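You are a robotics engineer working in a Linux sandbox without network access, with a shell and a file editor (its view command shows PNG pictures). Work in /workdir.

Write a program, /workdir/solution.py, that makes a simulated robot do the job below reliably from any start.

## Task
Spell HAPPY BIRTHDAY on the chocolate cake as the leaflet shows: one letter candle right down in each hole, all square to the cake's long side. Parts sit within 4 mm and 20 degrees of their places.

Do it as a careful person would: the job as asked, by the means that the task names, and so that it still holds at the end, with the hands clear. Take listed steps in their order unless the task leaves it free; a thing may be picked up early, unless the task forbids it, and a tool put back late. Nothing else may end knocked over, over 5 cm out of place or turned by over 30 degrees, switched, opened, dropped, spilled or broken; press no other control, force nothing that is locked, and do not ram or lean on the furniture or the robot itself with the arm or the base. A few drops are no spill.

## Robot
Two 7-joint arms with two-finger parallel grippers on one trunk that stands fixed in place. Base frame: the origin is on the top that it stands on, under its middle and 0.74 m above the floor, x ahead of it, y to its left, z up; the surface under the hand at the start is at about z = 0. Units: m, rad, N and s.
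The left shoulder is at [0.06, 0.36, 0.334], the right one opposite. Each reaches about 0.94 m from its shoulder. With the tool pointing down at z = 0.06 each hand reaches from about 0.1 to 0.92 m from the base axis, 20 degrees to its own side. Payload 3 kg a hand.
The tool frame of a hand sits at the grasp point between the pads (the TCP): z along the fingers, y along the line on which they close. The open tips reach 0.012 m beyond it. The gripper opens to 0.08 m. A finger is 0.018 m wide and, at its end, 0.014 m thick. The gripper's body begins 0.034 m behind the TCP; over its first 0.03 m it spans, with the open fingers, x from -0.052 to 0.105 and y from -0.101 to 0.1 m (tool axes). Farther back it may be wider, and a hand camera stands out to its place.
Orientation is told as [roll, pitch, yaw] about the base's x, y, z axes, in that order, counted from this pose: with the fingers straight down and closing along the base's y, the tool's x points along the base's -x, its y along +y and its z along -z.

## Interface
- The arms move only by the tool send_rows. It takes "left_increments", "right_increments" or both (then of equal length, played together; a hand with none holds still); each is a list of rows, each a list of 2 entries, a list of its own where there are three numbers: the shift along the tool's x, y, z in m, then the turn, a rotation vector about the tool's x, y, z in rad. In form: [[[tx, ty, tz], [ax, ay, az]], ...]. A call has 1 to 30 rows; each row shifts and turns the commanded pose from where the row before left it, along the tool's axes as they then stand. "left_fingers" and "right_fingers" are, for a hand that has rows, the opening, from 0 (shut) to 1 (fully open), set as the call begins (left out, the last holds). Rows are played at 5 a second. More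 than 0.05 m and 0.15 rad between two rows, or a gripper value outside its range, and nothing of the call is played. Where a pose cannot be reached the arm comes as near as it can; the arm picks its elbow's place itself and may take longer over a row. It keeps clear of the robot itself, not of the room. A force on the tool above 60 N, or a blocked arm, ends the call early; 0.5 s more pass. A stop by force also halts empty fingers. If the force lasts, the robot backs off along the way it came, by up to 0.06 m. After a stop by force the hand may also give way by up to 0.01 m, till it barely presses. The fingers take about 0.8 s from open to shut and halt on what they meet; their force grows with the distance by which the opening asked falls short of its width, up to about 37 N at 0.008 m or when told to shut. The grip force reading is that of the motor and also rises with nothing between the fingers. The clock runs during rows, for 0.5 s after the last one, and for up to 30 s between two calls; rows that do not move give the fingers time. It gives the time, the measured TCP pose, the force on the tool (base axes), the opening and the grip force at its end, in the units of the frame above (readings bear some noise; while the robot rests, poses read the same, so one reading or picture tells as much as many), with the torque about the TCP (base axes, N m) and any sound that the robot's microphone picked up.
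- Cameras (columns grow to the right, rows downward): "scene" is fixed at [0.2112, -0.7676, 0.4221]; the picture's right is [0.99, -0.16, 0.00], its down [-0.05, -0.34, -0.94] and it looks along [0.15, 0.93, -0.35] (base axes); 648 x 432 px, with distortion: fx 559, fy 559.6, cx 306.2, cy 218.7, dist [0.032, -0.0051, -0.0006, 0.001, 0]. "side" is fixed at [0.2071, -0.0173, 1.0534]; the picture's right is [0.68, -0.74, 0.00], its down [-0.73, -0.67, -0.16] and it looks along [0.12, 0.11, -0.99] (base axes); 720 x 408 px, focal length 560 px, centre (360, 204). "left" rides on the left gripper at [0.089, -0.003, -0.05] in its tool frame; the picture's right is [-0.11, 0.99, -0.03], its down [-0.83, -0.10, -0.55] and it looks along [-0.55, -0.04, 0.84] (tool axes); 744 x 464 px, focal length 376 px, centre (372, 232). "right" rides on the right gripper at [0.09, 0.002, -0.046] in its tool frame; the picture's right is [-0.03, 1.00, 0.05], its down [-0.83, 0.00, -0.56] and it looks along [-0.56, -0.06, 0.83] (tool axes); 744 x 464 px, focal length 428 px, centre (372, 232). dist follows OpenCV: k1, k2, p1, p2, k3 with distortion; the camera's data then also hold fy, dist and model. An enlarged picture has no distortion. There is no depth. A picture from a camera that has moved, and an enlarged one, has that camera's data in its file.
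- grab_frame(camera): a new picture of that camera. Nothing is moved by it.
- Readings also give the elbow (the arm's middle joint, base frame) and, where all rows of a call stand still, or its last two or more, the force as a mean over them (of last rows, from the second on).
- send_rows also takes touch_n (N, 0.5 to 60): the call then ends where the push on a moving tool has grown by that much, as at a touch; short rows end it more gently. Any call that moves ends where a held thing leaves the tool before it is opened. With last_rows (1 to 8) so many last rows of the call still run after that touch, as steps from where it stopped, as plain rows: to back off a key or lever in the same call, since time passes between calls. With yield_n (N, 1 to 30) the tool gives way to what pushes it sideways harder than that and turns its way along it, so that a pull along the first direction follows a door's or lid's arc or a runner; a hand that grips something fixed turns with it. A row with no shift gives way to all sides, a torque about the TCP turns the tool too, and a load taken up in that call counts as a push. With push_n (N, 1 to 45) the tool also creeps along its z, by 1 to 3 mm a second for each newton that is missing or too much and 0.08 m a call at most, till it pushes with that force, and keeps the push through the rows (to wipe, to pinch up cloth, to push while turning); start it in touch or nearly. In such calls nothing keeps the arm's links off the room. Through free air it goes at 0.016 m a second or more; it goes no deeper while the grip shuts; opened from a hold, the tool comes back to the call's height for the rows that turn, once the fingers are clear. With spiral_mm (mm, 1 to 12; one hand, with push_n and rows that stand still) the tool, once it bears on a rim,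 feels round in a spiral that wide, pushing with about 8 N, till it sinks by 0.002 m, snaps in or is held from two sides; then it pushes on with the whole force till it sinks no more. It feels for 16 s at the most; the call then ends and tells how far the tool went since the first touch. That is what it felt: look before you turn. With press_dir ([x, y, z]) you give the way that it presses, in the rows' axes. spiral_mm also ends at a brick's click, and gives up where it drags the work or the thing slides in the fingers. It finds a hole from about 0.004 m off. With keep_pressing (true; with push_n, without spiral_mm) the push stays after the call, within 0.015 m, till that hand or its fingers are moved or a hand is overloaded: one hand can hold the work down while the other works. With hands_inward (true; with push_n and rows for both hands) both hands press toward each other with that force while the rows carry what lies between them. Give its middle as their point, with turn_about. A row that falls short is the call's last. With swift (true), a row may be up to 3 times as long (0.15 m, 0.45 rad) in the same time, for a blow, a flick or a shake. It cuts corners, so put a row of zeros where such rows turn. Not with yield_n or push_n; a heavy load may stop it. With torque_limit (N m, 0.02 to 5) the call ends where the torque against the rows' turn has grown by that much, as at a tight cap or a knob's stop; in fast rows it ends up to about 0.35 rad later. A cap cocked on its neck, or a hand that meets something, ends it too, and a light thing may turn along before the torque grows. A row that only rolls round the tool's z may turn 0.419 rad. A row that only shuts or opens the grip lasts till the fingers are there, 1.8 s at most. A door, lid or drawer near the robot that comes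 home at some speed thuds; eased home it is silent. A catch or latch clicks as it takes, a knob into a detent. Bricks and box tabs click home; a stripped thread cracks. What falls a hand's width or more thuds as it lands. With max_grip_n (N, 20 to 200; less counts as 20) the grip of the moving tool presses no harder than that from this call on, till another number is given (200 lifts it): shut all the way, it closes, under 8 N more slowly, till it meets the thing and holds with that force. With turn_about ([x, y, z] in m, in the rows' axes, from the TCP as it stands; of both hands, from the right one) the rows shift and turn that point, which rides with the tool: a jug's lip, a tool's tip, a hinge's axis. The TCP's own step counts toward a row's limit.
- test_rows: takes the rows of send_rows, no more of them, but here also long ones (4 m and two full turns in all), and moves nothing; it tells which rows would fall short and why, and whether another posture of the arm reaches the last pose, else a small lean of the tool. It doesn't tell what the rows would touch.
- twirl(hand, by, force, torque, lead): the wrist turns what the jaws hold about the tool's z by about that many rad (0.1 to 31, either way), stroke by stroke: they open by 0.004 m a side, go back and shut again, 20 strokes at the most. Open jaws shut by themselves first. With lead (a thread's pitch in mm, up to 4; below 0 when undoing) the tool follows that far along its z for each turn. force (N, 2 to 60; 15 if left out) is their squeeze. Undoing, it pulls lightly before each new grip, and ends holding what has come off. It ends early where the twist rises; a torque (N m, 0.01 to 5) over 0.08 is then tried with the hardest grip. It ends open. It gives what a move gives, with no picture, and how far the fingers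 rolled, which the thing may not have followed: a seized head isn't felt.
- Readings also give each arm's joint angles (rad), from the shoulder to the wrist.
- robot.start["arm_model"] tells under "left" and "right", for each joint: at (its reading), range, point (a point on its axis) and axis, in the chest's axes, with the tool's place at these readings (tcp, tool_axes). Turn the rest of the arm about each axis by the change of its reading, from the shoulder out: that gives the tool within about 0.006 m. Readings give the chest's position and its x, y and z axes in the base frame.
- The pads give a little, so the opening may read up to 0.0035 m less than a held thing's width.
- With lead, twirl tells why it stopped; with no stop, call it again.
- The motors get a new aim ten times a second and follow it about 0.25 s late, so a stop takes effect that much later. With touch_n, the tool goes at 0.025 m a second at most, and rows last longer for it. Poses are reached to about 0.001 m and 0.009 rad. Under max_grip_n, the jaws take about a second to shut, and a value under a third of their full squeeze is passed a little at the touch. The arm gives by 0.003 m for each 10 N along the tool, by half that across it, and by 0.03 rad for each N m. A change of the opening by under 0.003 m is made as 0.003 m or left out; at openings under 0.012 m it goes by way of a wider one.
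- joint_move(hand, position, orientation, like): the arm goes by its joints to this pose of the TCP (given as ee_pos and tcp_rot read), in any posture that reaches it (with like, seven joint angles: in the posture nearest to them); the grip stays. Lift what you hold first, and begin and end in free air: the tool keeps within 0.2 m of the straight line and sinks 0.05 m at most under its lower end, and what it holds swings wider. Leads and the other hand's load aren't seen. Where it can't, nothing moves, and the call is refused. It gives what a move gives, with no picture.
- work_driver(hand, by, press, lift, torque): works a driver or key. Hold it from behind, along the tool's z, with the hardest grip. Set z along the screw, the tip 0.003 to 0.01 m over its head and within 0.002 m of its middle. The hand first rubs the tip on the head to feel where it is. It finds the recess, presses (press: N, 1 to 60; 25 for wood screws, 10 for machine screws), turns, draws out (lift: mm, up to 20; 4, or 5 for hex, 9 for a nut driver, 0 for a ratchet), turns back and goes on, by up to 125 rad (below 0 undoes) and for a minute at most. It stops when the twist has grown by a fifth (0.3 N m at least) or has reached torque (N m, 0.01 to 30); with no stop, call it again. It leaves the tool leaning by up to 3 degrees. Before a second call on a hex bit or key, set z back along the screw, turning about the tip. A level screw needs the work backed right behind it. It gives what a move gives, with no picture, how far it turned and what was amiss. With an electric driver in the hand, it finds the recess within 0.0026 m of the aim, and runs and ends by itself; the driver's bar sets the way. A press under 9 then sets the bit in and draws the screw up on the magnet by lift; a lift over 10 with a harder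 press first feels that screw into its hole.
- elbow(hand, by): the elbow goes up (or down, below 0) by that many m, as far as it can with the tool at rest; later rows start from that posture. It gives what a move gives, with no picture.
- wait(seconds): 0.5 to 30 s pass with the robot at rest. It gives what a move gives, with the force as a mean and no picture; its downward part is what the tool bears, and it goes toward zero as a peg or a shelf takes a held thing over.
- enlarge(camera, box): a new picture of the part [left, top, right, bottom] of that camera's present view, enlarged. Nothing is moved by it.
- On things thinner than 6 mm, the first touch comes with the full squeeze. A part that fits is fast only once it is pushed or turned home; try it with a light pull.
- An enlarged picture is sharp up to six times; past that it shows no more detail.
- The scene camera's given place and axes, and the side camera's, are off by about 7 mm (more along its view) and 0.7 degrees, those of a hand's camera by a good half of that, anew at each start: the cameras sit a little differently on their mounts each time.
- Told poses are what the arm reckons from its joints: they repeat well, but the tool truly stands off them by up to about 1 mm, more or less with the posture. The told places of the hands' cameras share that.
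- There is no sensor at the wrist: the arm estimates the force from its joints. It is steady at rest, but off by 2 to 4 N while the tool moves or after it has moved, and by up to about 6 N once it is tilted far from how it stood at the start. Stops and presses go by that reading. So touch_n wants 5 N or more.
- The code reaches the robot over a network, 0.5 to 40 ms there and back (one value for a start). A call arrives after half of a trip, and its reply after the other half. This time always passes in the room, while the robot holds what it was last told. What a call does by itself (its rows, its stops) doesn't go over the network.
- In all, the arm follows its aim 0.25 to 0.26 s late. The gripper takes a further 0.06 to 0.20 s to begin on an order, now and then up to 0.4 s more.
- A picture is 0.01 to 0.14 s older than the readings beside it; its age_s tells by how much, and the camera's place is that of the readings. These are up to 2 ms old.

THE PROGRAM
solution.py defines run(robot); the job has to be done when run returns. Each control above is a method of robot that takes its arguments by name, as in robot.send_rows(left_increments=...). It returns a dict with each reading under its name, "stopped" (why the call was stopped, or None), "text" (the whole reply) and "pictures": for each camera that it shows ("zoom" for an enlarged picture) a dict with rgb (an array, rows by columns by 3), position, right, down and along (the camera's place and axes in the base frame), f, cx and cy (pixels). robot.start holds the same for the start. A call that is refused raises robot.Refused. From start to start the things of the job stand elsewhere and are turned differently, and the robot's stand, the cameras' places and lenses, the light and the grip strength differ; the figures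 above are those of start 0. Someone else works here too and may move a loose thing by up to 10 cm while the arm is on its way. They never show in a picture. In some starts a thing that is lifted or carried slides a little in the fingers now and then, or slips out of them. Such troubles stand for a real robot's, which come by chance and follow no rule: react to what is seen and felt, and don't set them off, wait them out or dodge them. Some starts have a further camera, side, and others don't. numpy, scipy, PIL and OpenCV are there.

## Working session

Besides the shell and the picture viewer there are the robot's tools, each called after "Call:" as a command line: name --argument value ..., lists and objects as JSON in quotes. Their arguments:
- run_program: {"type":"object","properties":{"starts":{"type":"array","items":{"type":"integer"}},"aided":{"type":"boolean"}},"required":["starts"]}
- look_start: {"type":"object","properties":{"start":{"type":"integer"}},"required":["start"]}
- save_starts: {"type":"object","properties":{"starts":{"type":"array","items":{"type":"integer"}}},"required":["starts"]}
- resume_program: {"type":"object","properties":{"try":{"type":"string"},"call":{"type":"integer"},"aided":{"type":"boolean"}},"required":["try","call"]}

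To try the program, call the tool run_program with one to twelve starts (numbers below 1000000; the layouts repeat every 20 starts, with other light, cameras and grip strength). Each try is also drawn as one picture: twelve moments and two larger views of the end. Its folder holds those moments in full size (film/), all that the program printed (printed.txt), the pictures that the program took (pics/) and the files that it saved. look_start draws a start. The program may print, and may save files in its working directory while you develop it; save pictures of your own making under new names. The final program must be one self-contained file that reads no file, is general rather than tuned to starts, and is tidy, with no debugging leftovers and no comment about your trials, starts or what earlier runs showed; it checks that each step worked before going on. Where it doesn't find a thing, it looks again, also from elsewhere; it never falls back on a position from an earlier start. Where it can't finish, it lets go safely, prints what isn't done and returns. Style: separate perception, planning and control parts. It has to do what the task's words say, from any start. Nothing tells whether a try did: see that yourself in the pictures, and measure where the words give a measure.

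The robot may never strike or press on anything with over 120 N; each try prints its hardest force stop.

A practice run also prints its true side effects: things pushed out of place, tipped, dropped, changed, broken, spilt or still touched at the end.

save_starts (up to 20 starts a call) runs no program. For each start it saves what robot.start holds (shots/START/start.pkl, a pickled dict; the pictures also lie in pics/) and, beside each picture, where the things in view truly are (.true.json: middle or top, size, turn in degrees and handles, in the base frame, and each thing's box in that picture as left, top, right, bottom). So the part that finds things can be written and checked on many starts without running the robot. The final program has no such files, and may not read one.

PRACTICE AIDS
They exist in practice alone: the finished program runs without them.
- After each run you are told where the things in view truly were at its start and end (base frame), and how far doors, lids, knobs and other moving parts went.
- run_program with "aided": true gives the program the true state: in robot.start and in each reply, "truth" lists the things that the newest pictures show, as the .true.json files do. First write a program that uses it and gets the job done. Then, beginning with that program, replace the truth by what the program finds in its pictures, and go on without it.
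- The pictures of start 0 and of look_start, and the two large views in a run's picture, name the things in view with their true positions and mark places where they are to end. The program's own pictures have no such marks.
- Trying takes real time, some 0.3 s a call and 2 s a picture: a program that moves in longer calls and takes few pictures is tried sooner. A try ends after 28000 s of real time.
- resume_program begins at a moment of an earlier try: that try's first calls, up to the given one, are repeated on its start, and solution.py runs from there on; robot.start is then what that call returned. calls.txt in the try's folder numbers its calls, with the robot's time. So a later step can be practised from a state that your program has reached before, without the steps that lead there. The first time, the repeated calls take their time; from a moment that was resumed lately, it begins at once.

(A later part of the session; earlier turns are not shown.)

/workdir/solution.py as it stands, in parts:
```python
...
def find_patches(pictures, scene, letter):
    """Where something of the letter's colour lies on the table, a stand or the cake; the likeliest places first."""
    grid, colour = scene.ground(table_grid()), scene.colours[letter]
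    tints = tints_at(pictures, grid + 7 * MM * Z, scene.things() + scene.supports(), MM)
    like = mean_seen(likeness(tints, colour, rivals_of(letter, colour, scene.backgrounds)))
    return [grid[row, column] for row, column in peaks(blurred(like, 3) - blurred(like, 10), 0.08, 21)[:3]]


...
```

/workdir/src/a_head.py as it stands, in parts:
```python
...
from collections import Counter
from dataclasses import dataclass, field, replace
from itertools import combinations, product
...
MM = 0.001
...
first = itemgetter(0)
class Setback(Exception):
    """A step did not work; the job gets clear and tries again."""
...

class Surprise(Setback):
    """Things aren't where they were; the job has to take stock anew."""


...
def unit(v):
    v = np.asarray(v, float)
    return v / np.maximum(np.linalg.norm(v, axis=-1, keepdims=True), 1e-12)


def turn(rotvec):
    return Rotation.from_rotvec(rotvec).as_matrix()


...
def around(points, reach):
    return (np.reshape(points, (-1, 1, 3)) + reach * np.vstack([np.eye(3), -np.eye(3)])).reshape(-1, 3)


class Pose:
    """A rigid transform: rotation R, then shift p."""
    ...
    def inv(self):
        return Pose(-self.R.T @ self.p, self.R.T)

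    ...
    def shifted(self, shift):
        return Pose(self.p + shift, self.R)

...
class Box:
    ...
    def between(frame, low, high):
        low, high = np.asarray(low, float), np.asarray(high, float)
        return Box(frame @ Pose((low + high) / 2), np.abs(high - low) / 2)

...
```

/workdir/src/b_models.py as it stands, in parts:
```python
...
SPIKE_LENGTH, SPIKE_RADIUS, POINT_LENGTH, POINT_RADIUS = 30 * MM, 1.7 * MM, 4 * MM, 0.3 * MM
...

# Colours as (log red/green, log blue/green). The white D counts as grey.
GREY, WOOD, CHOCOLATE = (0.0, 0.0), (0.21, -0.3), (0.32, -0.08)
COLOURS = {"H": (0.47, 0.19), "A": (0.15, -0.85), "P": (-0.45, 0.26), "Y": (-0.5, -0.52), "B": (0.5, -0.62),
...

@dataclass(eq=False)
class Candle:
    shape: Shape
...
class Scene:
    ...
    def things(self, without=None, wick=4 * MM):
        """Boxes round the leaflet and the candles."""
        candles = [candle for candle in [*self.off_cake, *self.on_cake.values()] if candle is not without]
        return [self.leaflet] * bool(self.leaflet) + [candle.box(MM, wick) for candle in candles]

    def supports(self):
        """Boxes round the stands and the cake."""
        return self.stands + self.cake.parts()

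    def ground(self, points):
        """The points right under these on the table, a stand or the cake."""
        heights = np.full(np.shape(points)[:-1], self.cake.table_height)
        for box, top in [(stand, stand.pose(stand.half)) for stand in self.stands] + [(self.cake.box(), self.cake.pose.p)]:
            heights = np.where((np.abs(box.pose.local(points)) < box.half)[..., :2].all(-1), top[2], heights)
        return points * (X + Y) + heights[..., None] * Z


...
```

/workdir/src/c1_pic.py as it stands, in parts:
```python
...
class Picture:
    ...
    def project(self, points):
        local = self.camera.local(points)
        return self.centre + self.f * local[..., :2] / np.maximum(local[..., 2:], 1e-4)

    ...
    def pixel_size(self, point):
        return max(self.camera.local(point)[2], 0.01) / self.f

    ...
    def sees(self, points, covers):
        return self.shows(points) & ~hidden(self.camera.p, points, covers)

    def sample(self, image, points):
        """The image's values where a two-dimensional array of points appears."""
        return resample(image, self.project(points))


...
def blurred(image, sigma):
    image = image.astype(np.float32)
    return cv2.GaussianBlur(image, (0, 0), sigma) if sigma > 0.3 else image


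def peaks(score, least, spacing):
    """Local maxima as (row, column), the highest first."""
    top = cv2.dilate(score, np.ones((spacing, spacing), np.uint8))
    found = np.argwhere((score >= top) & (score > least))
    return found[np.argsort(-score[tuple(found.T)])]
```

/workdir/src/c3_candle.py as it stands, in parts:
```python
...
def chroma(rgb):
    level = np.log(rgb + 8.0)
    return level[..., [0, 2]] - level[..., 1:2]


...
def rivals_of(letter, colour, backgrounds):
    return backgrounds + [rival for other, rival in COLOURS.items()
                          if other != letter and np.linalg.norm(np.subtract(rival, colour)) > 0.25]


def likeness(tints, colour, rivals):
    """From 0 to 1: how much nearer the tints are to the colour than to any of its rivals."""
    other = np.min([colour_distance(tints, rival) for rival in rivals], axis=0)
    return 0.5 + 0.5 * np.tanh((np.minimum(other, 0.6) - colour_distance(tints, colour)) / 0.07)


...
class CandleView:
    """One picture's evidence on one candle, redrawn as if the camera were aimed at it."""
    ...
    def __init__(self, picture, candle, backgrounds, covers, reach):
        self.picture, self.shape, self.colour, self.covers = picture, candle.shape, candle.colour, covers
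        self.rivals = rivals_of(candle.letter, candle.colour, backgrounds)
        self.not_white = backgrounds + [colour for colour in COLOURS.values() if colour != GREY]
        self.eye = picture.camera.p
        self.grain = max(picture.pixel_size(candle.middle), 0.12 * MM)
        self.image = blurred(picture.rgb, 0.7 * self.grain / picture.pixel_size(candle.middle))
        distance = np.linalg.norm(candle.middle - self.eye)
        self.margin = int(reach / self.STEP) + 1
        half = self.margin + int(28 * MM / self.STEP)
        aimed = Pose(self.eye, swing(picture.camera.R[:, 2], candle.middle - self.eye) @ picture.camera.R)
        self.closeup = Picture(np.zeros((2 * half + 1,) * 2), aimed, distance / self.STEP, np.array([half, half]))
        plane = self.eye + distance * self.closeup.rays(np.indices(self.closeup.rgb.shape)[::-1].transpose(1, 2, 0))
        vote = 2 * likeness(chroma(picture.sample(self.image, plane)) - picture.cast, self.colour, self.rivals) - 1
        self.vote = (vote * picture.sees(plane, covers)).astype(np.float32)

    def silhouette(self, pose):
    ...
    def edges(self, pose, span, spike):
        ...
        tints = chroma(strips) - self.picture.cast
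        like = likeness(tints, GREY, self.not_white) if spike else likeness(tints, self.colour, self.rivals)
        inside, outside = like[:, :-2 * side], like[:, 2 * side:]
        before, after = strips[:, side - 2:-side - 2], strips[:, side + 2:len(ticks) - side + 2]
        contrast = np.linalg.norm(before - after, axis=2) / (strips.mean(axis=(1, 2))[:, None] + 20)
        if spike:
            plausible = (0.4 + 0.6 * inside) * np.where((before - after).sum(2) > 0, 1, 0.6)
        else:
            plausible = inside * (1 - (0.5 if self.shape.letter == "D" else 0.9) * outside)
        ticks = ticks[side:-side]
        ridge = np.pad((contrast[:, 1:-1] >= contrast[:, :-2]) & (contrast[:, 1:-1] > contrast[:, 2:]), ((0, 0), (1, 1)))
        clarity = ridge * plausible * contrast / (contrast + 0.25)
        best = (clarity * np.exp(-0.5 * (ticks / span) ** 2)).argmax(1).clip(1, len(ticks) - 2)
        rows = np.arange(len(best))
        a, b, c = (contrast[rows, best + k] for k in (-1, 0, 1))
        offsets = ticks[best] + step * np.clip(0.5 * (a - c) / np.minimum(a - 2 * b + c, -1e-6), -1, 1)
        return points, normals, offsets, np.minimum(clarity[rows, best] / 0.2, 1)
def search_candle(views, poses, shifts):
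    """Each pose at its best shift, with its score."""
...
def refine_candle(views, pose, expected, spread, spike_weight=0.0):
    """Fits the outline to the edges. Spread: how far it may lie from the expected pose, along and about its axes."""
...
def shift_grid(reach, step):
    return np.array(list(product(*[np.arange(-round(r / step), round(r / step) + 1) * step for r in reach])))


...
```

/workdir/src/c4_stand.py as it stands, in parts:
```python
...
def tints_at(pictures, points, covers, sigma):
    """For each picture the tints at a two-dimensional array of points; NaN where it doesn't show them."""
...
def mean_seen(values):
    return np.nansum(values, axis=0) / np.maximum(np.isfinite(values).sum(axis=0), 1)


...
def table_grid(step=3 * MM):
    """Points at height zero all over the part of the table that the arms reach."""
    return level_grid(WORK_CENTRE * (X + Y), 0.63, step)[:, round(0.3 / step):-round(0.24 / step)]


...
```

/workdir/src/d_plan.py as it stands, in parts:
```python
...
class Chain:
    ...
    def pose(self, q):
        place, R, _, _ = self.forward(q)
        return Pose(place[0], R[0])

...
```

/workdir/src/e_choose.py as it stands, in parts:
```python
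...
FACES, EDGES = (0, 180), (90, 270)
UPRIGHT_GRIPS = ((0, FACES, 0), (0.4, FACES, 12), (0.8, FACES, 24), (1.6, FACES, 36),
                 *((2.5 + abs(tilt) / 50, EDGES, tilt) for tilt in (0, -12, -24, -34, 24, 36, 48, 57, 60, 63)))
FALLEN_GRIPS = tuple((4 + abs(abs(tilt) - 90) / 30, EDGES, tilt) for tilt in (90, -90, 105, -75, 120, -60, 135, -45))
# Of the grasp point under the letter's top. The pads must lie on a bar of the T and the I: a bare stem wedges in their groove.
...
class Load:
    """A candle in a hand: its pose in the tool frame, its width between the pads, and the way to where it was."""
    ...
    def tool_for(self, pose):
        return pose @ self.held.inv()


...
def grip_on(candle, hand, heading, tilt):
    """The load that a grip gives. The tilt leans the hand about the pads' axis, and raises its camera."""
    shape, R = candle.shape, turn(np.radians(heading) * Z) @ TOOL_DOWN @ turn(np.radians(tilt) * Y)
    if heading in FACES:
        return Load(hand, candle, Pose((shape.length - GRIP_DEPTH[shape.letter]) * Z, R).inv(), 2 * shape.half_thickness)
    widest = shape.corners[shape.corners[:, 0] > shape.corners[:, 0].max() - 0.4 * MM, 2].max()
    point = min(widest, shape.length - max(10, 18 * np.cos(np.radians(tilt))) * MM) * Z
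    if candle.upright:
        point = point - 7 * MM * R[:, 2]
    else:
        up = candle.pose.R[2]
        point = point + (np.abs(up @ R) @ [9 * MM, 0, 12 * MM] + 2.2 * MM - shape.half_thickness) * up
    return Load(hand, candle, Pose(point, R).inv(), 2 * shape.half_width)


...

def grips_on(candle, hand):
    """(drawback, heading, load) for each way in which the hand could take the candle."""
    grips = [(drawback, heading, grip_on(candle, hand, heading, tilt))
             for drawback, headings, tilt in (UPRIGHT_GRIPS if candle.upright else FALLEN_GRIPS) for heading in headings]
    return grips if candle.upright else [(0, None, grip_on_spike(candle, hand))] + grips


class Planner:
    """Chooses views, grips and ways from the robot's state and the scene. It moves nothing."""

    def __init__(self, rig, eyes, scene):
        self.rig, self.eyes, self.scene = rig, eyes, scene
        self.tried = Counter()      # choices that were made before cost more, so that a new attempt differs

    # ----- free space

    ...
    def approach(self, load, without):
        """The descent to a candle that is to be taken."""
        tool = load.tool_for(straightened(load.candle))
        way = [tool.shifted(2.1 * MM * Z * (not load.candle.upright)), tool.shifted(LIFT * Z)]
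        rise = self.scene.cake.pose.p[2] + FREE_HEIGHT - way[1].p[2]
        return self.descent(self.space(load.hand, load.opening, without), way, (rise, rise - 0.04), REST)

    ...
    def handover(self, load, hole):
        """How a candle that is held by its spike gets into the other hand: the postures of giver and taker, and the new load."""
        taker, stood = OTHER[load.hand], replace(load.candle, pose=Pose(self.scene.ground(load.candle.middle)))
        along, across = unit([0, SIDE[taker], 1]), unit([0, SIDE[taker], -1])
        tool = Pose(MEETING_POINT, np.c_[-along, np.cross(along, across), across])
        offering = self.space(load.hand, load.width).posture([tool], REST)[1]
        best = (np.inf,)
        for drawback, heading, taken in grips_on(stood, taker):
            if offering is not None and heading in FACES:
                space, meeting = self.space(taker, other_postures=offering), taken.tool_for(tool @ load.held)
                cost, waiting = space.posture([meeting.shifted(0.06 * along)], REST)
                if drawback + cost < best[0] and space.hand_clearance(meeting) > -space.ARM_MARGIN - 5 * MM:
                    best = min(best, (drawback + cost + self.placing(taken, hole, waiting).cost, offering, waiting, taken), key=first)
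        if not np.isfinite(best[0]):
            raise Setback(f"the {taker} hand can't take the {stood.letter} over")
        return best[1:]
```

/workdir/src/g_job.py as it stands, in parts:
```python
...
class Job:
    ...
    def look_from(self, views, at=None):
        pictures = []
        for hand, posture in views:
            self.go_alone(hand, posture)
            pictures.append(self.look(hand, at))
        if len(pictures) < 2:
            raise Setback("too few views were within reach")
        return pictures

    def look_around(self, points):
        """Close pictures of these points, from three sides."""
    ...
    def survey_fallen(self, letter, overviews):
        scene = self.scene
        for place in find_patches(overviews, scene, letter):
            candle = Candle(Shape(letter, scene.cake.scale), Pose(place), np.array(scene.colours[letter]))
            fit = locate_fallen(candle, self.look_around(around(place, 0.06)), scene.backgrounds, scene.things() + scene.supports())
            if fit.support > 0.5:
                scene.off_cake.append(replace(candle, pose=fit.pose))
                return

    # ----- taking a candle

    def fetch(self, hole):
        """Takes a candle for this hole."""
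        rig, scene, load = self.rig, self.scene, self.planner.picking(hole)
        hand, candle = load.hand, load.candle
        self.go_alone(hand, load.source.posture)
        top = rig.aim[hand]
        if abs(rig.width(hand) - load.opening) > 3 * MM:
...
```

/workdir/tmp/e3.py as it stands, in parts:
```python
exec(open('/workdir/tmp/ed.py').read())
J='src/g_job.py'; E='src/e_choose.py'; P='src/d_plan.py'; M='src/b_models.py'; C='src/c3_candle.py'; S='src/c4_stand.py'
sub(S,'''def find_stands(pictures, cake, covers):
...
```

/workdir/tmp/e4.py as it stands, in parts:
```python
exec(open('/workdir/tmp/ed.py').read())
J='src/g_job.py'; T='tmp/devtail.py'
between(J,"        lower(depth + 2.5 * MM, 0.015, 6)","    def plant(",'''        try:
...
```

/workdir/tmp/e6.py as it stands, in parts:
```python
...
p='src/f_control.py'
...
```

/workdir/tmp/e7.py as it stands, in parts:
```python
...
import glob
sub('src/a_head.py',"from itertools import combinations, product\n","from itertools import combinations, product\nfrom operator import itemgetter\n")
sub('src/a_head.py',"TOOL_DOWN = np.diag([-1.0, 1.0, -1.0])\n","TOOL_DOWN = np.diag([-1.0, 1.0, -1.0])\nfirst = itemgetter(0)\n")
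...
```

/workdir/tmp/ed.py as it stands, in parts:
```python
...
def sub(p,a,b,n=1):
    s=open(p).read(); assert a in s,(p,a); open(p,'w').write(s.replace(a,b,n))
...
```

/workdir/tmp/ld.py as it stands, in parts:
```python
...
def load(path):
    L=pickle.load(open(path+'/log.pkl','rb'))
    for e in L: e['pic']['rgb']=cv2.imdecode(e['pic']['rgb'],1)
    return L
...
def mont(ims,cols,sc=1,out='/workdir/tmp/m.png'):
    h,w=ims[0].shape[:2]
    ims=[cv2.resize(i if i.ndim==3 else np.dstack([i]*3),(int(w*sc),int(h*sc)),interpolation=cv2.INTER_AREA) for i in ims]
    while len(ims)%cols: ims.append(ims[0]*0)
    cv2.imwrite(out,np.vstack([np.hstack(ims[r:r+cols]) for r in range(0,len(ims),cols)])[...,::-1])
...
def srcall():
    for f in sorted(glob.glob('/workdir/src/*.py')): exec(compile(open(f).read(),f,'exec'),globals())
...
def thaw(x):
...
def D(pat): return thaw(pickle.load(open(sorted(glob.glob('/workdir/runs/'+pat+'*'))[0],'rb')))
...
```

Call:
run_program --starts '[120,106]' --aided true

```text
start 120: the program ran to its end; ended at 3843 s after 2128 calls; force stops 0; side effects: candle t9 was dropped, not set down; picture: runs/029_start120/film.png
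truly, at the start (base frame, m): chocolate sheet cake middle [0.383, 0.068, 0.037], turned -81.0 degrees; letter h candle middle [0.397, -0.239, 0.038], turned -90.0 degrees; letter a candle middle [0.412, 0.288, 0.038], turned -88.0 degrees; letter p candle middle [0.323, -0.245, 0.038], turned -94.0 degrees; letter p candle middle [0.337, 0.288, 0.038], turned -89.0 degrees; letter y candle middle [0.412, 0.407, 0.038], turned -102.0 degrees; letter b candle middle [0.26, 0.288, 0.038], turned -85.0 degrees; letter i candle middle [0.405, -0.297, 0.038], turned -70.0 degrees; letter r candle middle [0.24, -0.193, 0.038], turned -87.0 degrees; letter t candle middle [0.413, 0.348, 0.038], turned -95.0 degrees; letter h candle middle [0.336, 0.407, 0.038], turned -92.0 degrees; letter d candle middle [0.39, -0.176, 0.038], turned -73.0 degrees; letter a candle middle [0.314, -0.185, 0.038], turned -64.0 degrees; letter y candle middle [0.337, 0.346, 0.038], turned -81.0 degrees; birthday greeting leaflet middle [0.609, 0.072, 0.133], turned -84.0 degrees; large candle stand middle [0.337, 0.348, 0.013], turned -90.0 degrees
truly, at the end (base frame, m): chocolate sheet cake middle [0.383, 0.068, 0.037], turned -81.0 degrees; letter h candle middle [0.406, 0.134, 0.074], turned 98.0 degrees; letter a candle middle [0.411, 0.103, 0.074], turned -82.0 degrees; letter p candle middle [0.415, 0.073, 0.074], turned -81.0 degrees; letter p candle middle [0.42, 0.044, 0.074], turned -81.0 degrees; letter y candle middle [0.424, 0.012, 0.074], turned 99.0 degrees; letter b candle middle [0.256, 0.33, 0.038], turned -92.0 degrees; letter i candle middle [0.34, 0.137, 0.074], turned 98.0 degrees; letter r candle middle [0.237, -0.15, 0.021], turned 95.0 degrees; letter t candle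 middle [0.428, 0.379, 0.031], turned -15.0 degrees; letter h candle middle [0.337, 0.407, 0.038], turned -92.0 degrees; letter d candle middle [0.39, -0.176, 0.038], turned -73.0 degrees; letter a candle middle [0.299, -0.145, 0.018], turned 118.0 degrees; letter y candle middle [0.338, 0.346, 0.038], turned -81.0 degrees
Setback: the H has slipped out
Setback: the A has slipped out
Setback: the P has slipped out
Setback: the Y has slipped out
Setback: the left arm fell short: stopped in row 3 (left hand): the force on the tool changed by as much as was asked; the commanded pose now lies on the row's line, as far along as the tool got
Setback: the left arm fell short: stopped in row 3 (left hand): the force on the tool changed by as much as was asked; the commanded pose now lies on the row's line, as far along as the tool got
Setback: the B has slipped out
Setback: no B was found within reach
Setback: no B was found within reach
Setback: no B was found within reach
Setback: no B was found within reach
Setback: no B was found within reach
Setback: no B was found within reach
Setback: no B was found within reach
Setback: the I has slipped out
Setback: the R has slipped out
Setback: no R was found within reach
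Setback: no R was found within reach
Setback: no R was found within reach
Setback: no R was found within reach
Setback: no R was found within reach
Setback: no R was found within reach
Setback: no R was found within reach
Setback: the T has slipped out
Not set: B (place 6), R (place 8), T (place 9), H (place 10), D (place 11), A (place 12), Y (place 13)

start 106: the program ran to its end; ended at 2829 s after 1639 calls; force stops 0; side effects: candle d11 was dropped, not set down; picture: runs/029_start106/film.png
truly, at the start (base frame, m): chocolate sheet cake middle [0.388, -0.062, 0.032], turned -70.0 degrees; letter h candle middle [0.438, -0.433, 0.033], turned -93.0 degrees; letter a candle middle [0.421, 0.187, 0.033], turned -77.0 degrees; letter p candle middle [0.362, -0.434, 0.033], turned -97.0 degrees; letter p candle middle [0.348, 0.173, 0.033], turned -88.0 degrees; letter y candle middle [0.4, 0.304, 0.033], turned -91.0 degrees; letter b candle middle [0.273, 0.159, 0.033], turned -74.0 degrees; letter i candle middle [0.439, -0.491, 0.033], turned -86.0 degrees; letter r candle middle [0.283, -0.378, 0.033], turned -90.0 degrees; letter t candle middle [0.409, 0.246, 0.033], turned -84.0 degrees; letter h candle middle [0.326, 0.289, 0.033], turned -81.0 degrees; letter d candle middle [0.433, -0.37, 0.033], turned -75.0 degrees; letter a candle middle [0.357, -0.374, 0.033], turned -79.0 degrees; letter y candle middle [0.338, 0.23, 0.033], turned -70.0 degrees; birthday greeting leaflet middle [0.638, -0.075, 0.128], turned -88.0 degrees; small candle stand middle [0.362, -0.436, 0.008], turned -87.0 degrees
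truly, at the end (base frame, m): chocolate sheet cake middle [0.388, -0.062, 0.032], turned -70.0 degrees; letter h candle middle [0.397, 0.005, 0.069], turned 110.0 degrees; letter a candle middle [0.408, -0.022, 0.069], turned -70.0 degrees; letter p candle middle [0.428, -0.079, 0.069], turned -70.0 degrees; letter p candle middle [0.418, -0.05, 0.069], turned -70.0 degrees; letter y candle middle [0.439, -0.107, 0.069], turned 110.0 degrees; letter b candle middle [0.321, 0.027, 0.069], turned -70.0 degrees; letter i candle middle [0.332, -0.003, 0.069], turned 110.0 degrees; letter r candle middle [0.281, -0.34, 0.018], turned 91.0 degrees; letter t candle middle [0.352, -0.06, 0.069], turned 109.0 degrees; letter h candle middle [0.363, -0.087, 0.069], turned -70.0 degrees; letter d candle middle [0.422, -0.331, 0.017], turned 104.0 degrees; letter a candle middle [0.358, -0.374, 0.033], turned -79.0 degrees; letter y candle middle [0.339, 0.231, 0.033], turned -70.0 degrees
Setback: the H has slipped out
Setback: the A has slipped out
Setback: the P has slipped out
Setback: the Y has slipped out
Setback: the left arm fell short: stopped in row 3 (left hand): the force on the tool changed by as much as was asked; the commanded pose now lies on the row's line, as far along as the tool got
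Setback: the B has slipped out
Setback: the I has slipped out
Setback: no I was found within reach
Setback: the R has slipped out
Setback: no R was found within reach
Setback: no R was found within reach
Setback: no R was found within reach
Setback: no R was found within reach
Setback: no R was found within reach
Setback: no R was found within reach
Setback: no R was found within reach
Setback: the T has slipped out
Setback: the left arm fell short: stopped in row 3 (left hand): the force on the tool changed by as much as was asked; the commanded pose now lies on the row's line, as far along as the tool got
Setback: the T missed its hole
Setback: the D has slipped out
Setback: too few views were within reach
Setback: too few views were within reach
Setback: too few views were within reach
Setback: too few views were within reach
Not set: R (place 8), D (place 11), A (place 12), Y (place 13)
```

```bash
cd /workdir && for s in 120 106; do echo == $s; grep -E "SETBACK|PICK|fallen|patches|LAY|HANDOVER|candles" runs/029_start$s/log.txt | sed -E 's/\[array\(\[.*dummy//; s/ +/ /g; s/^ ?([0-9]+) [0-9]+ [0-9]+\/ ?[0-9]+/\1/; s/(SETBACK [^[]*)\[.*/\1/; s/(candles [0-9]+ of [0-9]+).*/\1/; s/tip \[.*rot \[[^]]*\]//; s/(PICK.*tilt [0-9.]+ [0-9.]+).*/\1/; s/array//g; s/fell short.*asked.*/touch/' | cut -c1-130 | awk '{k=$2 $3 $4; if(!(k in seen) || seen[k]<3 || $2=="PICK") print; seen[k]++}' | grep -v "slipped out" ; done
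```

```text
== 120
71 candles 13 of 13
71 PICK 0 H left [ 0.398 -0.237 0.006] w 9 tilt 0.0 1.04
125 candles 12 of 13
125 patches H [([ 0.395, -0.288, 0.026])]
136 fallen H sup 0.84 [0.66 0.59 0.78]  true err [-0.2 -0.1 0.4] tilt 89 yaw -101.0
136 PICK 0 H left [ 0.401 -0.239 0.038] w 3 tilt 90.0 1.27
149 HANDOVER [ 0.941 -0.495 -0.043 2.738 1.103 0.494 -1.573] [ 0.626 -0.79 0.018 2.787 0.895 0.832 1.693] [ 0. 0. -1.] [ 1. -0. 0.
178 PICK 1 A left [ 0.315 -0.185 0.007] w 9 tilt 0.0 0.71
235 candles 11 of 12
235 patches A []
235 PICK 1 A left [0.413 0.286 0.007] w 9 tilt 0.0 0.81
261 PICK 2 P left [ 0.322 -0.246 0.006] w 9 tilt 0.0 0.85
318 candles 9 of 11
318 patches A [([ 0.293, -0.132, -0. ])]
329 fallen A sup 0.30 [0.25 0.31 0.34]  true err [-13.1 23.1 -5.3] tilt 121 yaw 118.0
329 patches P [([0.389, 0.072, 0.067])]
341 fallen P sup 0.81 [0.7 0.72 0.86]  true err [ 0.1 -0.2 0.9] tilt 90 yaw 102.0
341 PICK 2 P left [0.399 0.019 0.08 ] w 3 tilt 90.0 1.44
356 HANDOVER [ 0.941 -0.495 -0.043 2.738 1.103 0.494 -1.573] [ 0.629 -0.79 0.016 2.787 0.893 0.831 1.693] [ 0. 0. -1.] [ 1. -0. 0.
386 PICK 3 P right [0.337 0.286 0.007] w 9 tilt 0.0 1.43
415 PICK 4 Y left [0.412 0.408 0.007] w 9 tilt 0.0 0.85
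471 candles 7 of 9
471 patches A [([ 0.293, -0.135, -0. ])]
484 fallen A sup 0.22 [0.21 0.32 0.3 ]  true err [-12.6 23.3 -5.1] tilt 121 yaw 118.0
484 patches Y [([0.404, 0.369, 0.026])]
499 fallen Y sup 0.92 [0.67 0.67 0.93]  true err [-1. -1. 0.9] tilt 79 yaw -101.0
499 PICK 4 Y left [0.412 0.415 0.028] w 3 tilt 90.0 1.44
511 SETBACK Setback the left arm touch
514 PICK 4 Y left [0.412 0.416 0.028] w 3 tilt 90.0 1.44
521 SETBACK Setback the left arm touch
524 PICK 4 Y left [0.412 0.417 0.028] w 3 tilt 90.0 1.44
534 HANDOVER [ 0.941 -0.495 -0.043 2.738 1.103 0.494 -1.573] [ 0.638 -0.79 0.009 2.788 0.887 0.826 1.693] [ 0. 0. -1.] [ 1. -0. 0.
564 PICK 5 B right [0.26 0.287 0.007] w 9 tilt 0.0 1.7
622 candles 6 of 8
622 patches A [([0.254, 0.345, 0.026])]
635 fallen A sup 0.24 [0.74 0.7 0.62]  true err [-155.5 226.7 -34.6] tilt 1 yaw -82.0
635 patches B [([0.257, 0.345, 0.026])]
649 fallen B sup 0.56 [0.61 0.42 0.65]  true err [-0.6 -0.3 0.7] tilt 89 yaw -92.0
649 SETBACK Surprise no B was found within reach 
690 candles 6 of 8
690 patches A [([0.254, 0.348, 0.026]), ([ 0.293, -0.132, -0. ])]
718 patches B [([0.257, 0.348, 0.026])]
731 fallen B sup 0.73 [0.66 0.68 0.65]  true err [-0.2 -0.3 0.6] tilt 89 yaw -92.0
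731 SETBACK Surprise no B was found within reach 
774 candles 6 of 8
774 patches A [([ 0.293, -0.132, -0. ]), ([0.257, 0.351, 0.026])]
798 patches B [([0.257, 0.348, 0.026])]
812 fallen B sup 0.71 [0.7 0.66 0.63]  true err [-0.3 -0.3 0.9] tilt 89 yaw -92.0
812 SETBACK Surprise no B was found within reach 
854 patches A [([0.254, 0.345, 0.026])]
1087 patches A [([0.257, 0.345, 0.026]), ([ 0.293, -0.135, -0. ])]
1210 PICK 6 I right [ 0.405 -0.298 0.006] w 9 tilt 0.0 0.86
1268 candles 5 of 8
1306 patches I [([0.374, 0.09 , 0.067])]
1318 fallen I sup 0.76 [0.64 0.64 0.65]  true err [-0.8 -0.5 0.8] tilt 91 yaw 106.0
1318 PICK 6 I left [0.359 0.136 0.076] w 3 tilt 90.0 1.19
1358 PICK 7 R left [ 0.239 -0.194 0.007] w 9 tilt 0.0 0.94
1414 candles 4 of 7
1440 patches R [([ 0.236, -0.138, -0. ])]
1455 fallen R sup 0.33 [0.17 0.2 0.24]  true err [-2.2 28.1 -8.6] tilt 110 yaw 95.0
1495 candles 4 of 7
1522 patches B [([0.254, 0.345, 0.026])]
1535 patches R [([ 0.236, -0.138, -0. ])]
1546 fallen R sup 0.67 [0.72 0.75 0.33]  true err [-0.6 0.6 0.2] tilt 110 yaw 95.0
1590 candles 4 of 7
1629 patches R [([ 0.236, -0.138, -0. ])]
1641 fallen R sup 0.46 [0.21 0.2 0.2 ]  true err [-2.1 27.7 -8.5] tilt 110 yaw 95.0
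1891 patches B [([0.254, 0.351, 0.026])]
1957 patches A [([0.257, 0.348, 0.026])]
2040 patches A [([0.257, 0.348, 0.026]), ([ 0.293, -0.132, -0. ])]
2092 PICK 8 T left [0.414 0.347 0.007] w 9 tilt 0.0 0.58
== 106
65 candles 13 of 13
65 PICK 0 H right [ 0.437 -0.431 0.003] w 9 tilt 12.0 0.88
117 candles 12 of 13
117 patches H [([ 0.449, -0.474, 0.022])]
127 fallen H sup 0.81 [0. 0.82 0.72]  true err [ 0.1 -0.7 1.5] tilt 89 yaw -74.0
127 PICK 0 H right [ 0.431 -0.42 0.034] w 3 tilt 90.0 0.89
137 HANDOVER [ 1.669 -0.724 -0.873 2.834 0.003 0.216 -0.805] [ 0.04 -0.888 0.464 2.744 1.211 1.192 -1.65 ] [ 0. 0. -1.] [-1. 0. 0.
168 PICK 1 A left [0.422 0.186 0.003] w 9 tilt 0.0 0.75
217 candles 11 of 12
217 patches A [([0.41 , 0.225, 0.022])]
228 fallen A sup 0.78 [0.85 0.48 0.69]  true err [0.4 0.1 0.2] tilt 111 yaw 92.0
228 PICK 1 A left [0.412 0.183 0.046] w 3 tilt 90.0 0.89
238 HANDOVER [ 0.398 -0.542 0.445 2.71 1.321 0.728 -1.688] [ 0.932 -0.775 -0.22 2.739 0.369 0.796 -1.035] [-0.208 0. -0.978] [-0.9
271 PICK 2 P left [0.348 0.172 0.003] w 9 tilt 0.0 0.87
324 candles 10 of 11
324 patches P [([ 0.398, -0.06 , 0.063])]
336 fallen P sup 0.67 [0.7 0.73 0.65]  true err [1.2 0.8 0.5] tilt 90 yaw 110.0
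336 PICK 2 P left [ 0.414 -0.108 0.074] w 3 tilt 90.0 1.27
348 HANDOVER [ 0.398 -0.542 0.445 2.71 1.321 0.728 -1.688] [ 0.935 -0.776 -0.222 2.739 0.365 0.795 -1.035] [-0.208 0. -0.978] [-0.
379 PICK 3 P right [ 0.361 -0.436 0.003] w 9 tilt 12.0 0.98
396 SETBACK Refusal the right arm refused a move: it found no way there; nothing moved 
416 PICK 4 Y left [0.399 0.304 0.002] w 9 tilt 12.0 0.89
468 candles 8 of 9
468 patches Y [([0.398, 0.27 , 0.022])]
480 fallen Y sup 0.63 [0.6 0.88 0.3 ]  true err [-0.3 -0. 0.9] tilt 79 yaw -92.0
480 PICK 4 Y left [0.398 0.317 0.023] w 3 tilt 90.0 1.49
488 SETBACK Setback the left arm touch
491 PICK 4 Y right [0.398 0.317 0.023] w 3 tilt 90.0 3.99
505 HANDOVER [ 1.669 -0.724 -0.873 2.834 0.003 0.216 -0.805] [ 0.176 -0.844 0.369 2.752 1.147 1.096 -1.573] [ 0. 0. -1.] [-1. 0. 0
537 PICK 5 B right [0.273 0.157 0.003] w 9 tilt 0.0 0.74
593 candles 7 of 8
593 patches B [([0.254, 0.222, 0.022])]
601 fallen B sup 0.81 [0.87 0.74 0.67]  true err [-0.6 -0. 1.5] tilt 89 yaw -75.0
601 PICK 5 B right [0.267 0.174 0.034] w 3 tilt 90.0 1.07
611 HANDOVER [ 1.669 -0.724 -0.873 2.834 0.003 0.216 -0.805] [ 0.174 -0.845 0.371 2.752 1.148 1.097 -1.611] [ 0. 0. -1.] [-1. 0. 0
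647 PICK 6 I right [ 0.44 -0.491 0.002] w 9 tilt 0.0 0.87
702 candles 6 of 7
702 patches I [([ 0.371, -0.039, 0.063])]
714 fallen I sup 0.64 [0.56 0.44 0.79]  true err [0.6 0.2 0.8] tilt 91 yaw 110.0
714 SETBACK Surprise no I was found within reach 
751 candles 6 of 7
751 patches I [([ 0.371, -0.039, 0.063])]
765 fallen I sup 0.80 [0.66 0.66 0.72]  true err [0.4 0.4 0.8] tilt 91 yaw 110.0
765 PICK 6 I left [0.354 0.004 0.071] w 3 tilt 90.0 1.32
776 HANDOVER [ 0.398 -0.542 0.445 2.71 1.321 0.728 -1.688] [ 0.65 -0.78 0.008 2.79 0.894 0.81 1.693] [ 0. 0. -1.] [ 1. -0. 0.]
805 PICK 7 R left [ 0.283 -0.379 0.003] w 9 tilt 12.0 1.98
859 candles 5 of 6
859 patches R [([ 0.284, -0.324, -0.005])]
873 fallen R sup 0.39 [0.1 0.35 0.22]  true err [ 0.3 30. -10.1] tilt 112 yaw 90.0
873 SETBACK Surprise no R was found within reach 
909 candles 5 of 6
909 patches R [([ 0.284, -0.327, -0.005])]
922 fallen R sup 0.30 [0.14 0.19 0.19]  true err [ 0.7 29. -10. ] tilt 112 yaw 90.0
922 SETBACK Surprise no R was found within reach 
959 candles 5 of 6
959 patches R [([ 0.281, -0.327, -0.005])]
972 fallen R sup 0.24 [0.14 0.43 0.53]  true err [ 2.2 27.8 -10. ] tilt 112 yaw 90.0
1221 PICK 8 T right [0.41 0.246 0.003] w 9 tilt 0.0 0.86
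1274 candles 4 of 6
1287 patches T [([0.413, 0.21 , 0.022])]
1298 fallen T sup 0.77 [0.71 0.83 0.93]  true err [ 0.7 -0.3 0.6] tilt 79 yaw -89.0
1298 PICK 8 T left [0.41 0.256 0.023] w 3 tilt 90.0 1.42
1306 SETBACK Setback the left arm touch
1309 PICK 8 T right [0.41 0.256 0.023] w 3 tilt 90.0 2.38
1350 SETBACK Setback the T missed its hole 
1372 PICK 9 H right [0.324 0.29 0.002] w 9 tilt 0.0 1.05
1406 PICK 10 D right [ 0.433 -0.371 0.003] w 9 tilt 0.0 0.84
1458 candles 2 of 4
1471 patches D [([ 0.527, -0.093, -0.005]), ([ 0.05 , -0.546, -0.005]), ([ 0.527, -0.189, -0.005])]
1471 SETBACK Setback too few views were within reach 
1506 candles 2 of 4
1519 patches D [([ 0.524, -0.078, -0.005]), ([ 0.122, -0.597, -0.005]), ([ 0.527, -0.189, -0.005])]
1519 SETBACK Setback too few views were within reach 
1557 candles 2 of 4
1570 patches D [([ 0.527, -0.084, -0.005]), ([ 0.527, -0.183, -0.005]), ([ 0.05 , 0.105, -0.005])]
1570 SETBACK Setback too few views were within reach 
```

```bash
cd /workdir && awk '$1>=1309 && $1<=1372' runs/029_start106/log.txt | grep -v -E "rings|joint \[" | sed -E 's/ +/ /g; s/^ ?([0-9]+) [0-9]+ [0-9]+\/ ?[0-9]+/\1/; s/array//g' | cut -c1-170; cat > tmp/f5.py <<'EOF'
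exec(open('/workdir/tmp/ld.py').read()); srcall()
def crop(p,at,r=0.08,n=200):
    u=p.project(np.array(at)); k=n/(2*r/p.pixel_size(np.array(at))); return cv2.warpAffine(p.rgb,np.array([[-k,0,n/2+k*u[0]],[0,-k,n/2+k*u[1]]]),(n,n))
ims=[crop(p,[0.422,-0.331,0.017]) for p in D('029_start106/d1471_patch')[0]]+[crop(p,[0.299,-0.145,0.018]) for p in D('029_start120/d0235_patch')[0]]
mont(ims,6)
EOF
python tmp/f5.py
```

```text
1309 PICK 8 T right [0.41 0.256 0.023] w 3 tilt 90.0 2.38 [ 0.543 0.874 0.774 1.334 -0.659 1.353 -3.35 ]
1317 confirm T sup 0.91 [] tip [0. 0.2 0. ] mid [-0. 0.3 0. ] rot [-0.1 -0. -0. ] true err [ 0.4 -0.6 0.7] tilt 79 yaw -89.0
1319 confirm T sup 0.86 [] tip [-0.2 -0.2 1. ] mid [-0.2 -0.2 1. ] rot [-0.1 0. -0. ] true err [ 0.6 -1.7 0.8] tilt 79 yaw -89.0
1322 send_ [0.411 0.244 0.074] 0.0023 [-1.3, -1.3, -3.1] [(([-17.8, -0.1, 9.6]), 79)]
1323 send_ [0.411 0.245 0.188] 0.0023 [0.1, 0.3, -1.5] [(([-17.5, 0.1, 10.5]), 79)]
1323 HANDOVER [ 1.669 -0.724 -0.873 2.834 0.003 0.216 -0.805] [ 0.132 -0.865 0.386 2.748 1.154 1.136 -1.611] [ 0. 0. -1.] [-1. 0. 0.]
1333 send_ [0.32 0.078 0.395] 0.0089 [-0.1, -1.6, 0.5] [(([ 1.4, -0.2, 24. ]), 45)]
1338 hole 8 True top [ 0.784 0.106 0.134 2.321 -0.023 0.717 -0.286] watch [ 1.736 -0.615 -1.333 2.411 -0.377 1.005 -1.688] [0.241 0.097 0.211]
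1342 locate_held T sup 0.87 [0.93] tip [-2.7 -0.9 -0.2] mid [-1.7 -0.9 -0.2] rot [-0. 1.2 -0. ] true err [0.1 1. 1.8] tilt 0 yaw 110.0
1343 send_ [ 0.374 -0.051 0.127] 0.0089 [-1.6, 1.0, 1.6] [(([ 0.9, -1.1, 23.1]), 0)]
1345 locate_held T sup 0.83 [0.94 0.73] tip [-2. -1. -0.8] mid [-0.9 -0.8 -0.8] rot [-0.2 1.4 0.3] true err [0.2 0.4 0.1] tilt 0 yaw 110.0
1347 send_ [ 0.353 -0.059 0.125] 0.0089 [-0.1, 1.1, 1.1] [(([ 1. , -1.4, 24.1]), 1)]
1348 send_ [ 0.353 -0.059 0.119] 0.0089 [0.5, 0.1, 1.2] [(([ 1.9, -1.2, 24. ]), 1)]
1349 send_ [ 0.353 -0.059 0.11 ] 0.0089 [0.9, 0.1, 2.2] [(([ 1.2, -1.5, 23.2]), 1)]
1350 SETBACK Setback the T missed its hole [([ 0.895, 0.278, 0.061, 2.375, -0.033, 0.464, -0.243]), ([ 1.726, -0.59 , -1.325, 2.412, -0.353, 0.998, -1.703])]
1352 send_ [ 0.353 -0.06 0.187] 0.0089 [-0.1, -0.2, -1.7] [(([ 1.6, -1.2, 24.3]), 1)]
1356 hole 8 True top [ 0.859 0.147 0.068 2.269 -0.012 0.703 -0.291] watch [ 0.332 -1.32 -0.033 2.799 0.061 1.548 -0.805] [ 0.232 -0.277 0.382]
1359 locate_held T sup 0.82 [0.92] tip [-0.4 0. 0.2] mid [-0.1 -0. 0.2] rot [ 0.1 0.4 -0.1] true err [ 0.1 -0.4 0.7] tilt 1 yaw 110.0
1360 send_ [ 0.382 -0.07 0.128] 0.0089 [-0.2, 0.0, 1.0] [(([ 1.9, -1. , 23.8]), 1)]
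1362 locate_held T sup 0.66 [0.94 0.93] tip [ 0.6 0.1 -1. ] mid [-0.6 0.1 -1. ] rot [-0.1 -1.4 0.6] true err [ 0.4 -0.3 -0.2] tilt 1 yaw 110.0
1364 send_ [ 0.354 -0.06 0.126] 0.0089 [0.1, 0.9, 0.0] [(([ 1.1, -1.2, 23.7]), 1)]
1365 send_ [ 0.354 -0.06 0.12 ] 0.0089 [-0.3, 0.3, 1.5] [(([ 1.1, -1.3, 23.2]), 1)]
1366 send_ [ 0.354 -0.06 0.112] 0.0089 [0.3, 0.0, 1.6] [(([ 1.2, -1.1, 23.8]), 1)]
1368 send_ [ 0.354 -0.06 0.096] 0.0089 [-0.3, -0.4, 3.0] [(([ 1. , -0.9, 23.6]), 1)]
1372 seated T sup 0.95 [] tip [0.1 0.5 1.1] mid [ 1.3 -1.7 1. ] rot [ 2.7 1.5 -0.7] true err [-0. 0.1 0.9] tilt 3 yaw 109.0
1372 PICK 9 H right [0.324 0.29 0.002] w 9 tilt 0.0 1.05 [ 0.793 0.68 0.49 1.543 -0.358 1.009 -0.351]
```

View /workdir/tmp/m.png

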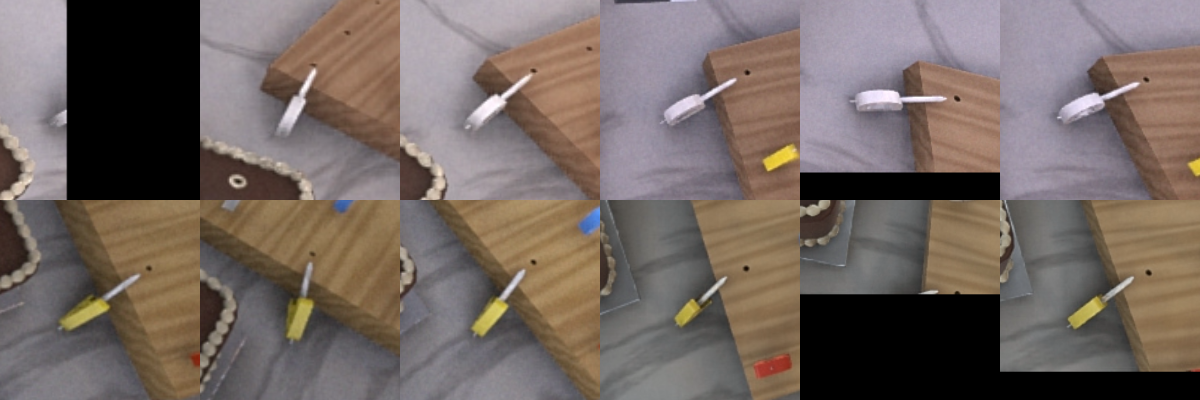

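```bash
cd /workdir && cat > src/c5_fallen.py <<'EOF'
# ======================================================================================
# Perception: a fallen candle
# ======================================================================================

def find_patches(pictures, scene, letter):
    """Where something of the letter's colour lies on the table, a stand or the cake; the likeliest places first."""
    grid, colour, scores = scene.ground(table_grid()), scene.colours[letter], []
    for points in (grid + 7 * MM * Z, grid + 17 * MM * Z):
        tints = tints_at(pictures, points, scene.things() + scene.supports(), MM)
        like = likeness(tints, colour, rivals_of(letter, colour, scene.backgrounds))
        if letter == WHITE:
            like *= [paleness(picture.sample(picture.rgb, points), 3 * MM) for picture in pictures]
        like = mean_seen(like) * (np.isfinite(like).sum(axis=0) > 1)
        scores.append(blurred(like, 2) - blurred(like, 8))
    return [grid[row, column] for row, column in peaks(np.maximum(*scores), 0.12, 21)[:4]]


def lying_poses(shape, place):
    """Poses with the letter on the ground at this place: on a face or on an edge, with the spike low, level or propped up."""
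    poses = []
    for heading, pitch, roll in np.radians(list(product(range(0, 360, 15), (80, 90, 108, 122), range(0, 360, 90)))):
        R = turn(heading * Z) @ turn(pitch * X) @ turn(roll * Z)
        poses.append(Pose(place - R @ shape.middle - ((shape.pieces - shape.middle) @ R[2]).min() * Z, R))
    return poses


def locate_fallen(candle, pictures, backgrounds, covers):
    """Fits a candle whose letter lies at about the origin of its pose. The spike tells which way it points."""
    poses = lying_poses(candle.shape, candle.pose.p)
    views = [CandleView(picture, replace(candle, pose=poses[0]), backgrounds, covers, 16 * MM) for picture in pictures]
    found = [pose for _, pose in search_candle(views, poses, shift_grid((12 * MM, 12 * MM, 0), MM))]
    ways = [[pose for pose in found if sign * pose.R[:, 2] @ found[0].R[:, 2] > 0][:6] for sign in (1, -1)]
    fits = [refine_candle(views, pose, pose, np.repeat([0.003, 0.1], 3), spike_weight=1) for pose in ways[0] + ways[1]]
    return max(fits, key=lambda fit: fit.support + np.mean(fit.spike_support) / 2)


EOF
cat > tmp/e5.py <<'EOF'
exec(open('/workdir/tmp/ed.py').read())
J='src/g_job.py'; E='src/e_choose.py'; P='src/d_plan.py'; M='src/b_models.py'; C='src/c3_candle.py'; S='src/c4_stand.py'
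sub(M,'''
# Colours as (log red/green, log blue/green). The white D counts as grey.''','''WHITE = "D"

# Colours as (log red/green, log blue/green). White counts as grey.''')
sub(C,'self.shape.letter == "D"','self.shape.letter == WHITE')
sub(C,'''@dataclass
class Fit:''','''def paleness(rgb, step):
    """From 0 to 1: how much paler each point of an image with this step is than its surroundings."""
    pale = rgb.min(axis=-1).astype(np.uint8)
    return np.clip((pale / (cv2.medianBlur(pale, 2 * round(0.036 / step) + 1) + 5.0) - 1) / 0.2, 0, 1)


@dataclass
class Fit:''')
sub(C,'''        vote = 2 * likeness(chroma(picture.sample(self.image, plane)) - picture.cast, self.colour, self.rivals) - 1
        self.vote = (vote * picture.sees(plane, covers)).astype(np.float32)
''','''        rgb = picture.sample(self.image, plane)
        like = likeness(chroma(rgb) - picture.cast, self.colour, self.rivals)
        if candle.letter == WHITE and not candle.upright:       # the table may be grey, too
            like *= paleness(rgb, self.STEP)
        self.vote = ((2 * like - 1) * picture.sees(plane, covers)).astype(np.float32)
''')
sub(E,"/ 30, EDGES, tilt) for tilt in (90,","/ 30, FACES + EDGES, tilt) for tilt in (90,")
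between(E,"    if candle.upright:\n        point = point - 7","class Planner:",'''    return Load(hand, candle, Pose(point - 7 * MM * R[:, 2], R).inv(), 2 * shape.half_width)


def grip_on_spike(candle, hand):
    """The load that a lying candle gives when it is taken from above by its spike, its letter away from the camera."""
    along = unit(candle.pose.R[:, 2] * (X + Y))
    tool = Pose(candle.pose(13 * MM * Z) + 7.5 * MM * Z, np.c_[-along, np.cross(Z, along), -Z])
    return Load(hand, candle, tool.inv() @ candle.pose, 2 * SPIKE_RADIUS * candle.shape.scale)


def off_the_ground(load, scene):
    """The grip on a lying candle, raised as far as the fingertips need."""
    tool = load.tool_for(load.candle.pose)
    tips = tool(list(product((-9 * MM, 9 * MM), (-load.opening / 2, load.opening / 2), [12 * MM])))
    rise = max(0, (scene.ground(tips) - tips)[:, 2].max() + 0.8 * MM)
    return replace(load, held=tool.shifted(rise * Z).inv() @ load.candle.pose)


def grips_on(candle, hand, scene):
    """(drawback, heading, load) for each way in which the hand could take the candle."""
    grips = [(drawback, heading, grip_on(candle, hand, heading, tilt))
             for drawback, headings, tilt in (UPRIGHT_GRIPS if candle.upright else FALLEN_GRIPS) for heading in headings]
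    if candle.upright:
        return grips
    level = [grip for grip in grips if abs(grip[2].tool_for(candle.pose).R[2, 1]) < 0.4]
    return [(drawback, heading, off_the_ground(load, scene)) for drawback, heading, load in [(0, None, grip_on_spike(candle, hand))] + level]


''')
sub(E,"grips_on(candle, hand):\n                    key","grips_on(candle, hand, self.scene):\n                    key")
sub(E,"grips_on(stood, taker)","grips_on(stood, taker, self.scene)")
sub(E,"tool.shifted(2.1 * MM * Z","tool.shifted(2.3 * MM * Z")
between(J,"            fit = locate_fallen(","    # ----- taking a candle",'''            with suppress(OutOfView):
                fit = locate_fallen(candle, self.look_around(around(place, 0.06)), scene.backgrounds, scene.things() + scene.supports())
                if fit.support > 0.5:
                    scene.off_cake.append(replace(candle, pose=fit.pose))
                    return

''')
sub(J,'raise Setback("too few views','raise OutOfView("too few views')
sub('src/a_head.py','class Surprise(','''class OutOfView(Setback):
    """The cameras can't be brought to look at a place."""


class Surprise(''')
sub('src/a_head.py','from dataclasses','from contextlib import suppress\nfrom dataclasses')
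EOF
python tmp/e5.py && ./build.sh dev && cat > tmp/f6.py <<'EOF'
exec(open('/workdir/tmp/ld.py').read()); srcall()
def one(f):
    a=thaw(pickle.load(open(f,'rb'))); t=time.time()
    if 'patch' in f: return f'{f[-21:-12]} {a[2]} '+' '.join(str((p*1000).round().astype(int)) for p in find_patches(*a))+' %.0fs'%(time.time()-t)
    r=locate_fallen(*a); return f'{f[-20:-11]} {a[0].letter} {r.support:.2f}/{np.mean(r.spike_support):.2f} {(r.pose(a[0].shape.length/2*Z)*1000).round().astype(int)} t{np.degrees(np.arccos(r.pose.R[2,2])):.0f}'
from multiprocessing import Pool
g=lambda p:sorted(glob.glob('/workdir/runs/'+p))
F=g('029_start120/d0235_pat*')+g('029_start106/d1471_pat*')+g('029_start106/d1519_pat*')+g('029_start120/*fallen*')[:14]+g('029_start120/d1[456]*fallen*')[::2]+g('029_start106/*fallen*')[:11]
with Pool(2) as p: print('\n'.join(p.map(one,F)))
EOF
time python tmp/f6.py
```

```text
2202 solution.py
120/d0235 A [ 296 -135    0] 4s
106/d1471 D [ 419 -318   -5] [ 509 -156   63] [ 323 -324   -5] [539 -60  -5] 4s
106/d1519 D [ 422 -321   -5] [407  99  -5] [539 -63  -5] [ 509 -156   63] 4s
120/d0136 H 0.86/0.73 [ 395 -270   38] t88
120/d0329 A 0.91/0.58 [ 298 -145   18] t121
120/d0341 P 0.82/0.76 [392  50  80] t91
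120/d0484 A 0.87/0.79 [ 298 -145   18] t121
120/d0499 Y 0.91/0.76 [406 385  34] t79
120/d0635 A 0.27/0.60 [255 330  36] t101
120/d0649 B 0.58/0.69 [255 330  39] t87
120/d0703 A 0.26/0.56 [256 331  36] t95
120/d0718 A 0.88/0.82 [ 298 -145   18] t121
120/d0731 B 0.74/0.68 [256 330  39] t89
120/d0785 A 0.91/0.57 [ 298 -145   17] t121
120/d0798 A 0.40/0.52 [255 329  35] t100
120/d0812 B 0.71/0.71 [256 330  39] t89
120/d0866 A 0.27/0.58 [255 330  36] t100
120/d1426 A 0.22/0.63 [255 329  36] t98
120/d1455 R 0.71/0.57 [ 237 -149   21] t110
120/d1522 A 0.91/0.78 [ 298 -145   18] t121
120/d1546 R 0.67/0.60 [ 236 -149   21] t110
120/d1614 A 0.40/0.54 [256 331  38] t92
120/d1641 R 0.69/0.53 [ 237 -150   22] t110
106/d0127 H 0.85/0.52 [ 439 -450   35] t89
106/d0228 A 0.77/0.68 [410 212  35] t111
106/d0336 P 0.70/0.72 [403 -78  74] t90
106/d0480 Y 0.62/0.60 [398 286  29] t79
106/d0601 B 0.83/0.74 [258 204  35] t89
106/d0714 I 0.67/0.60 [366 -26  71] t91
106/d0765 I 0.87/0.71 [365 -26  71] t92
106/d0873 R 0.61/0.33 [ 282 -339   18] t113
106/d0922 R 0.60/0.44 [ 282 -339   18] t112
106/d0972 R 0.69/0.40 [ 282 -339   17] t112
106/d1022 R 0.59/0.35 [ 282 -339   18] t112
real	1m2.722s
user	1m53.738s
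sys	0m0.516s
```

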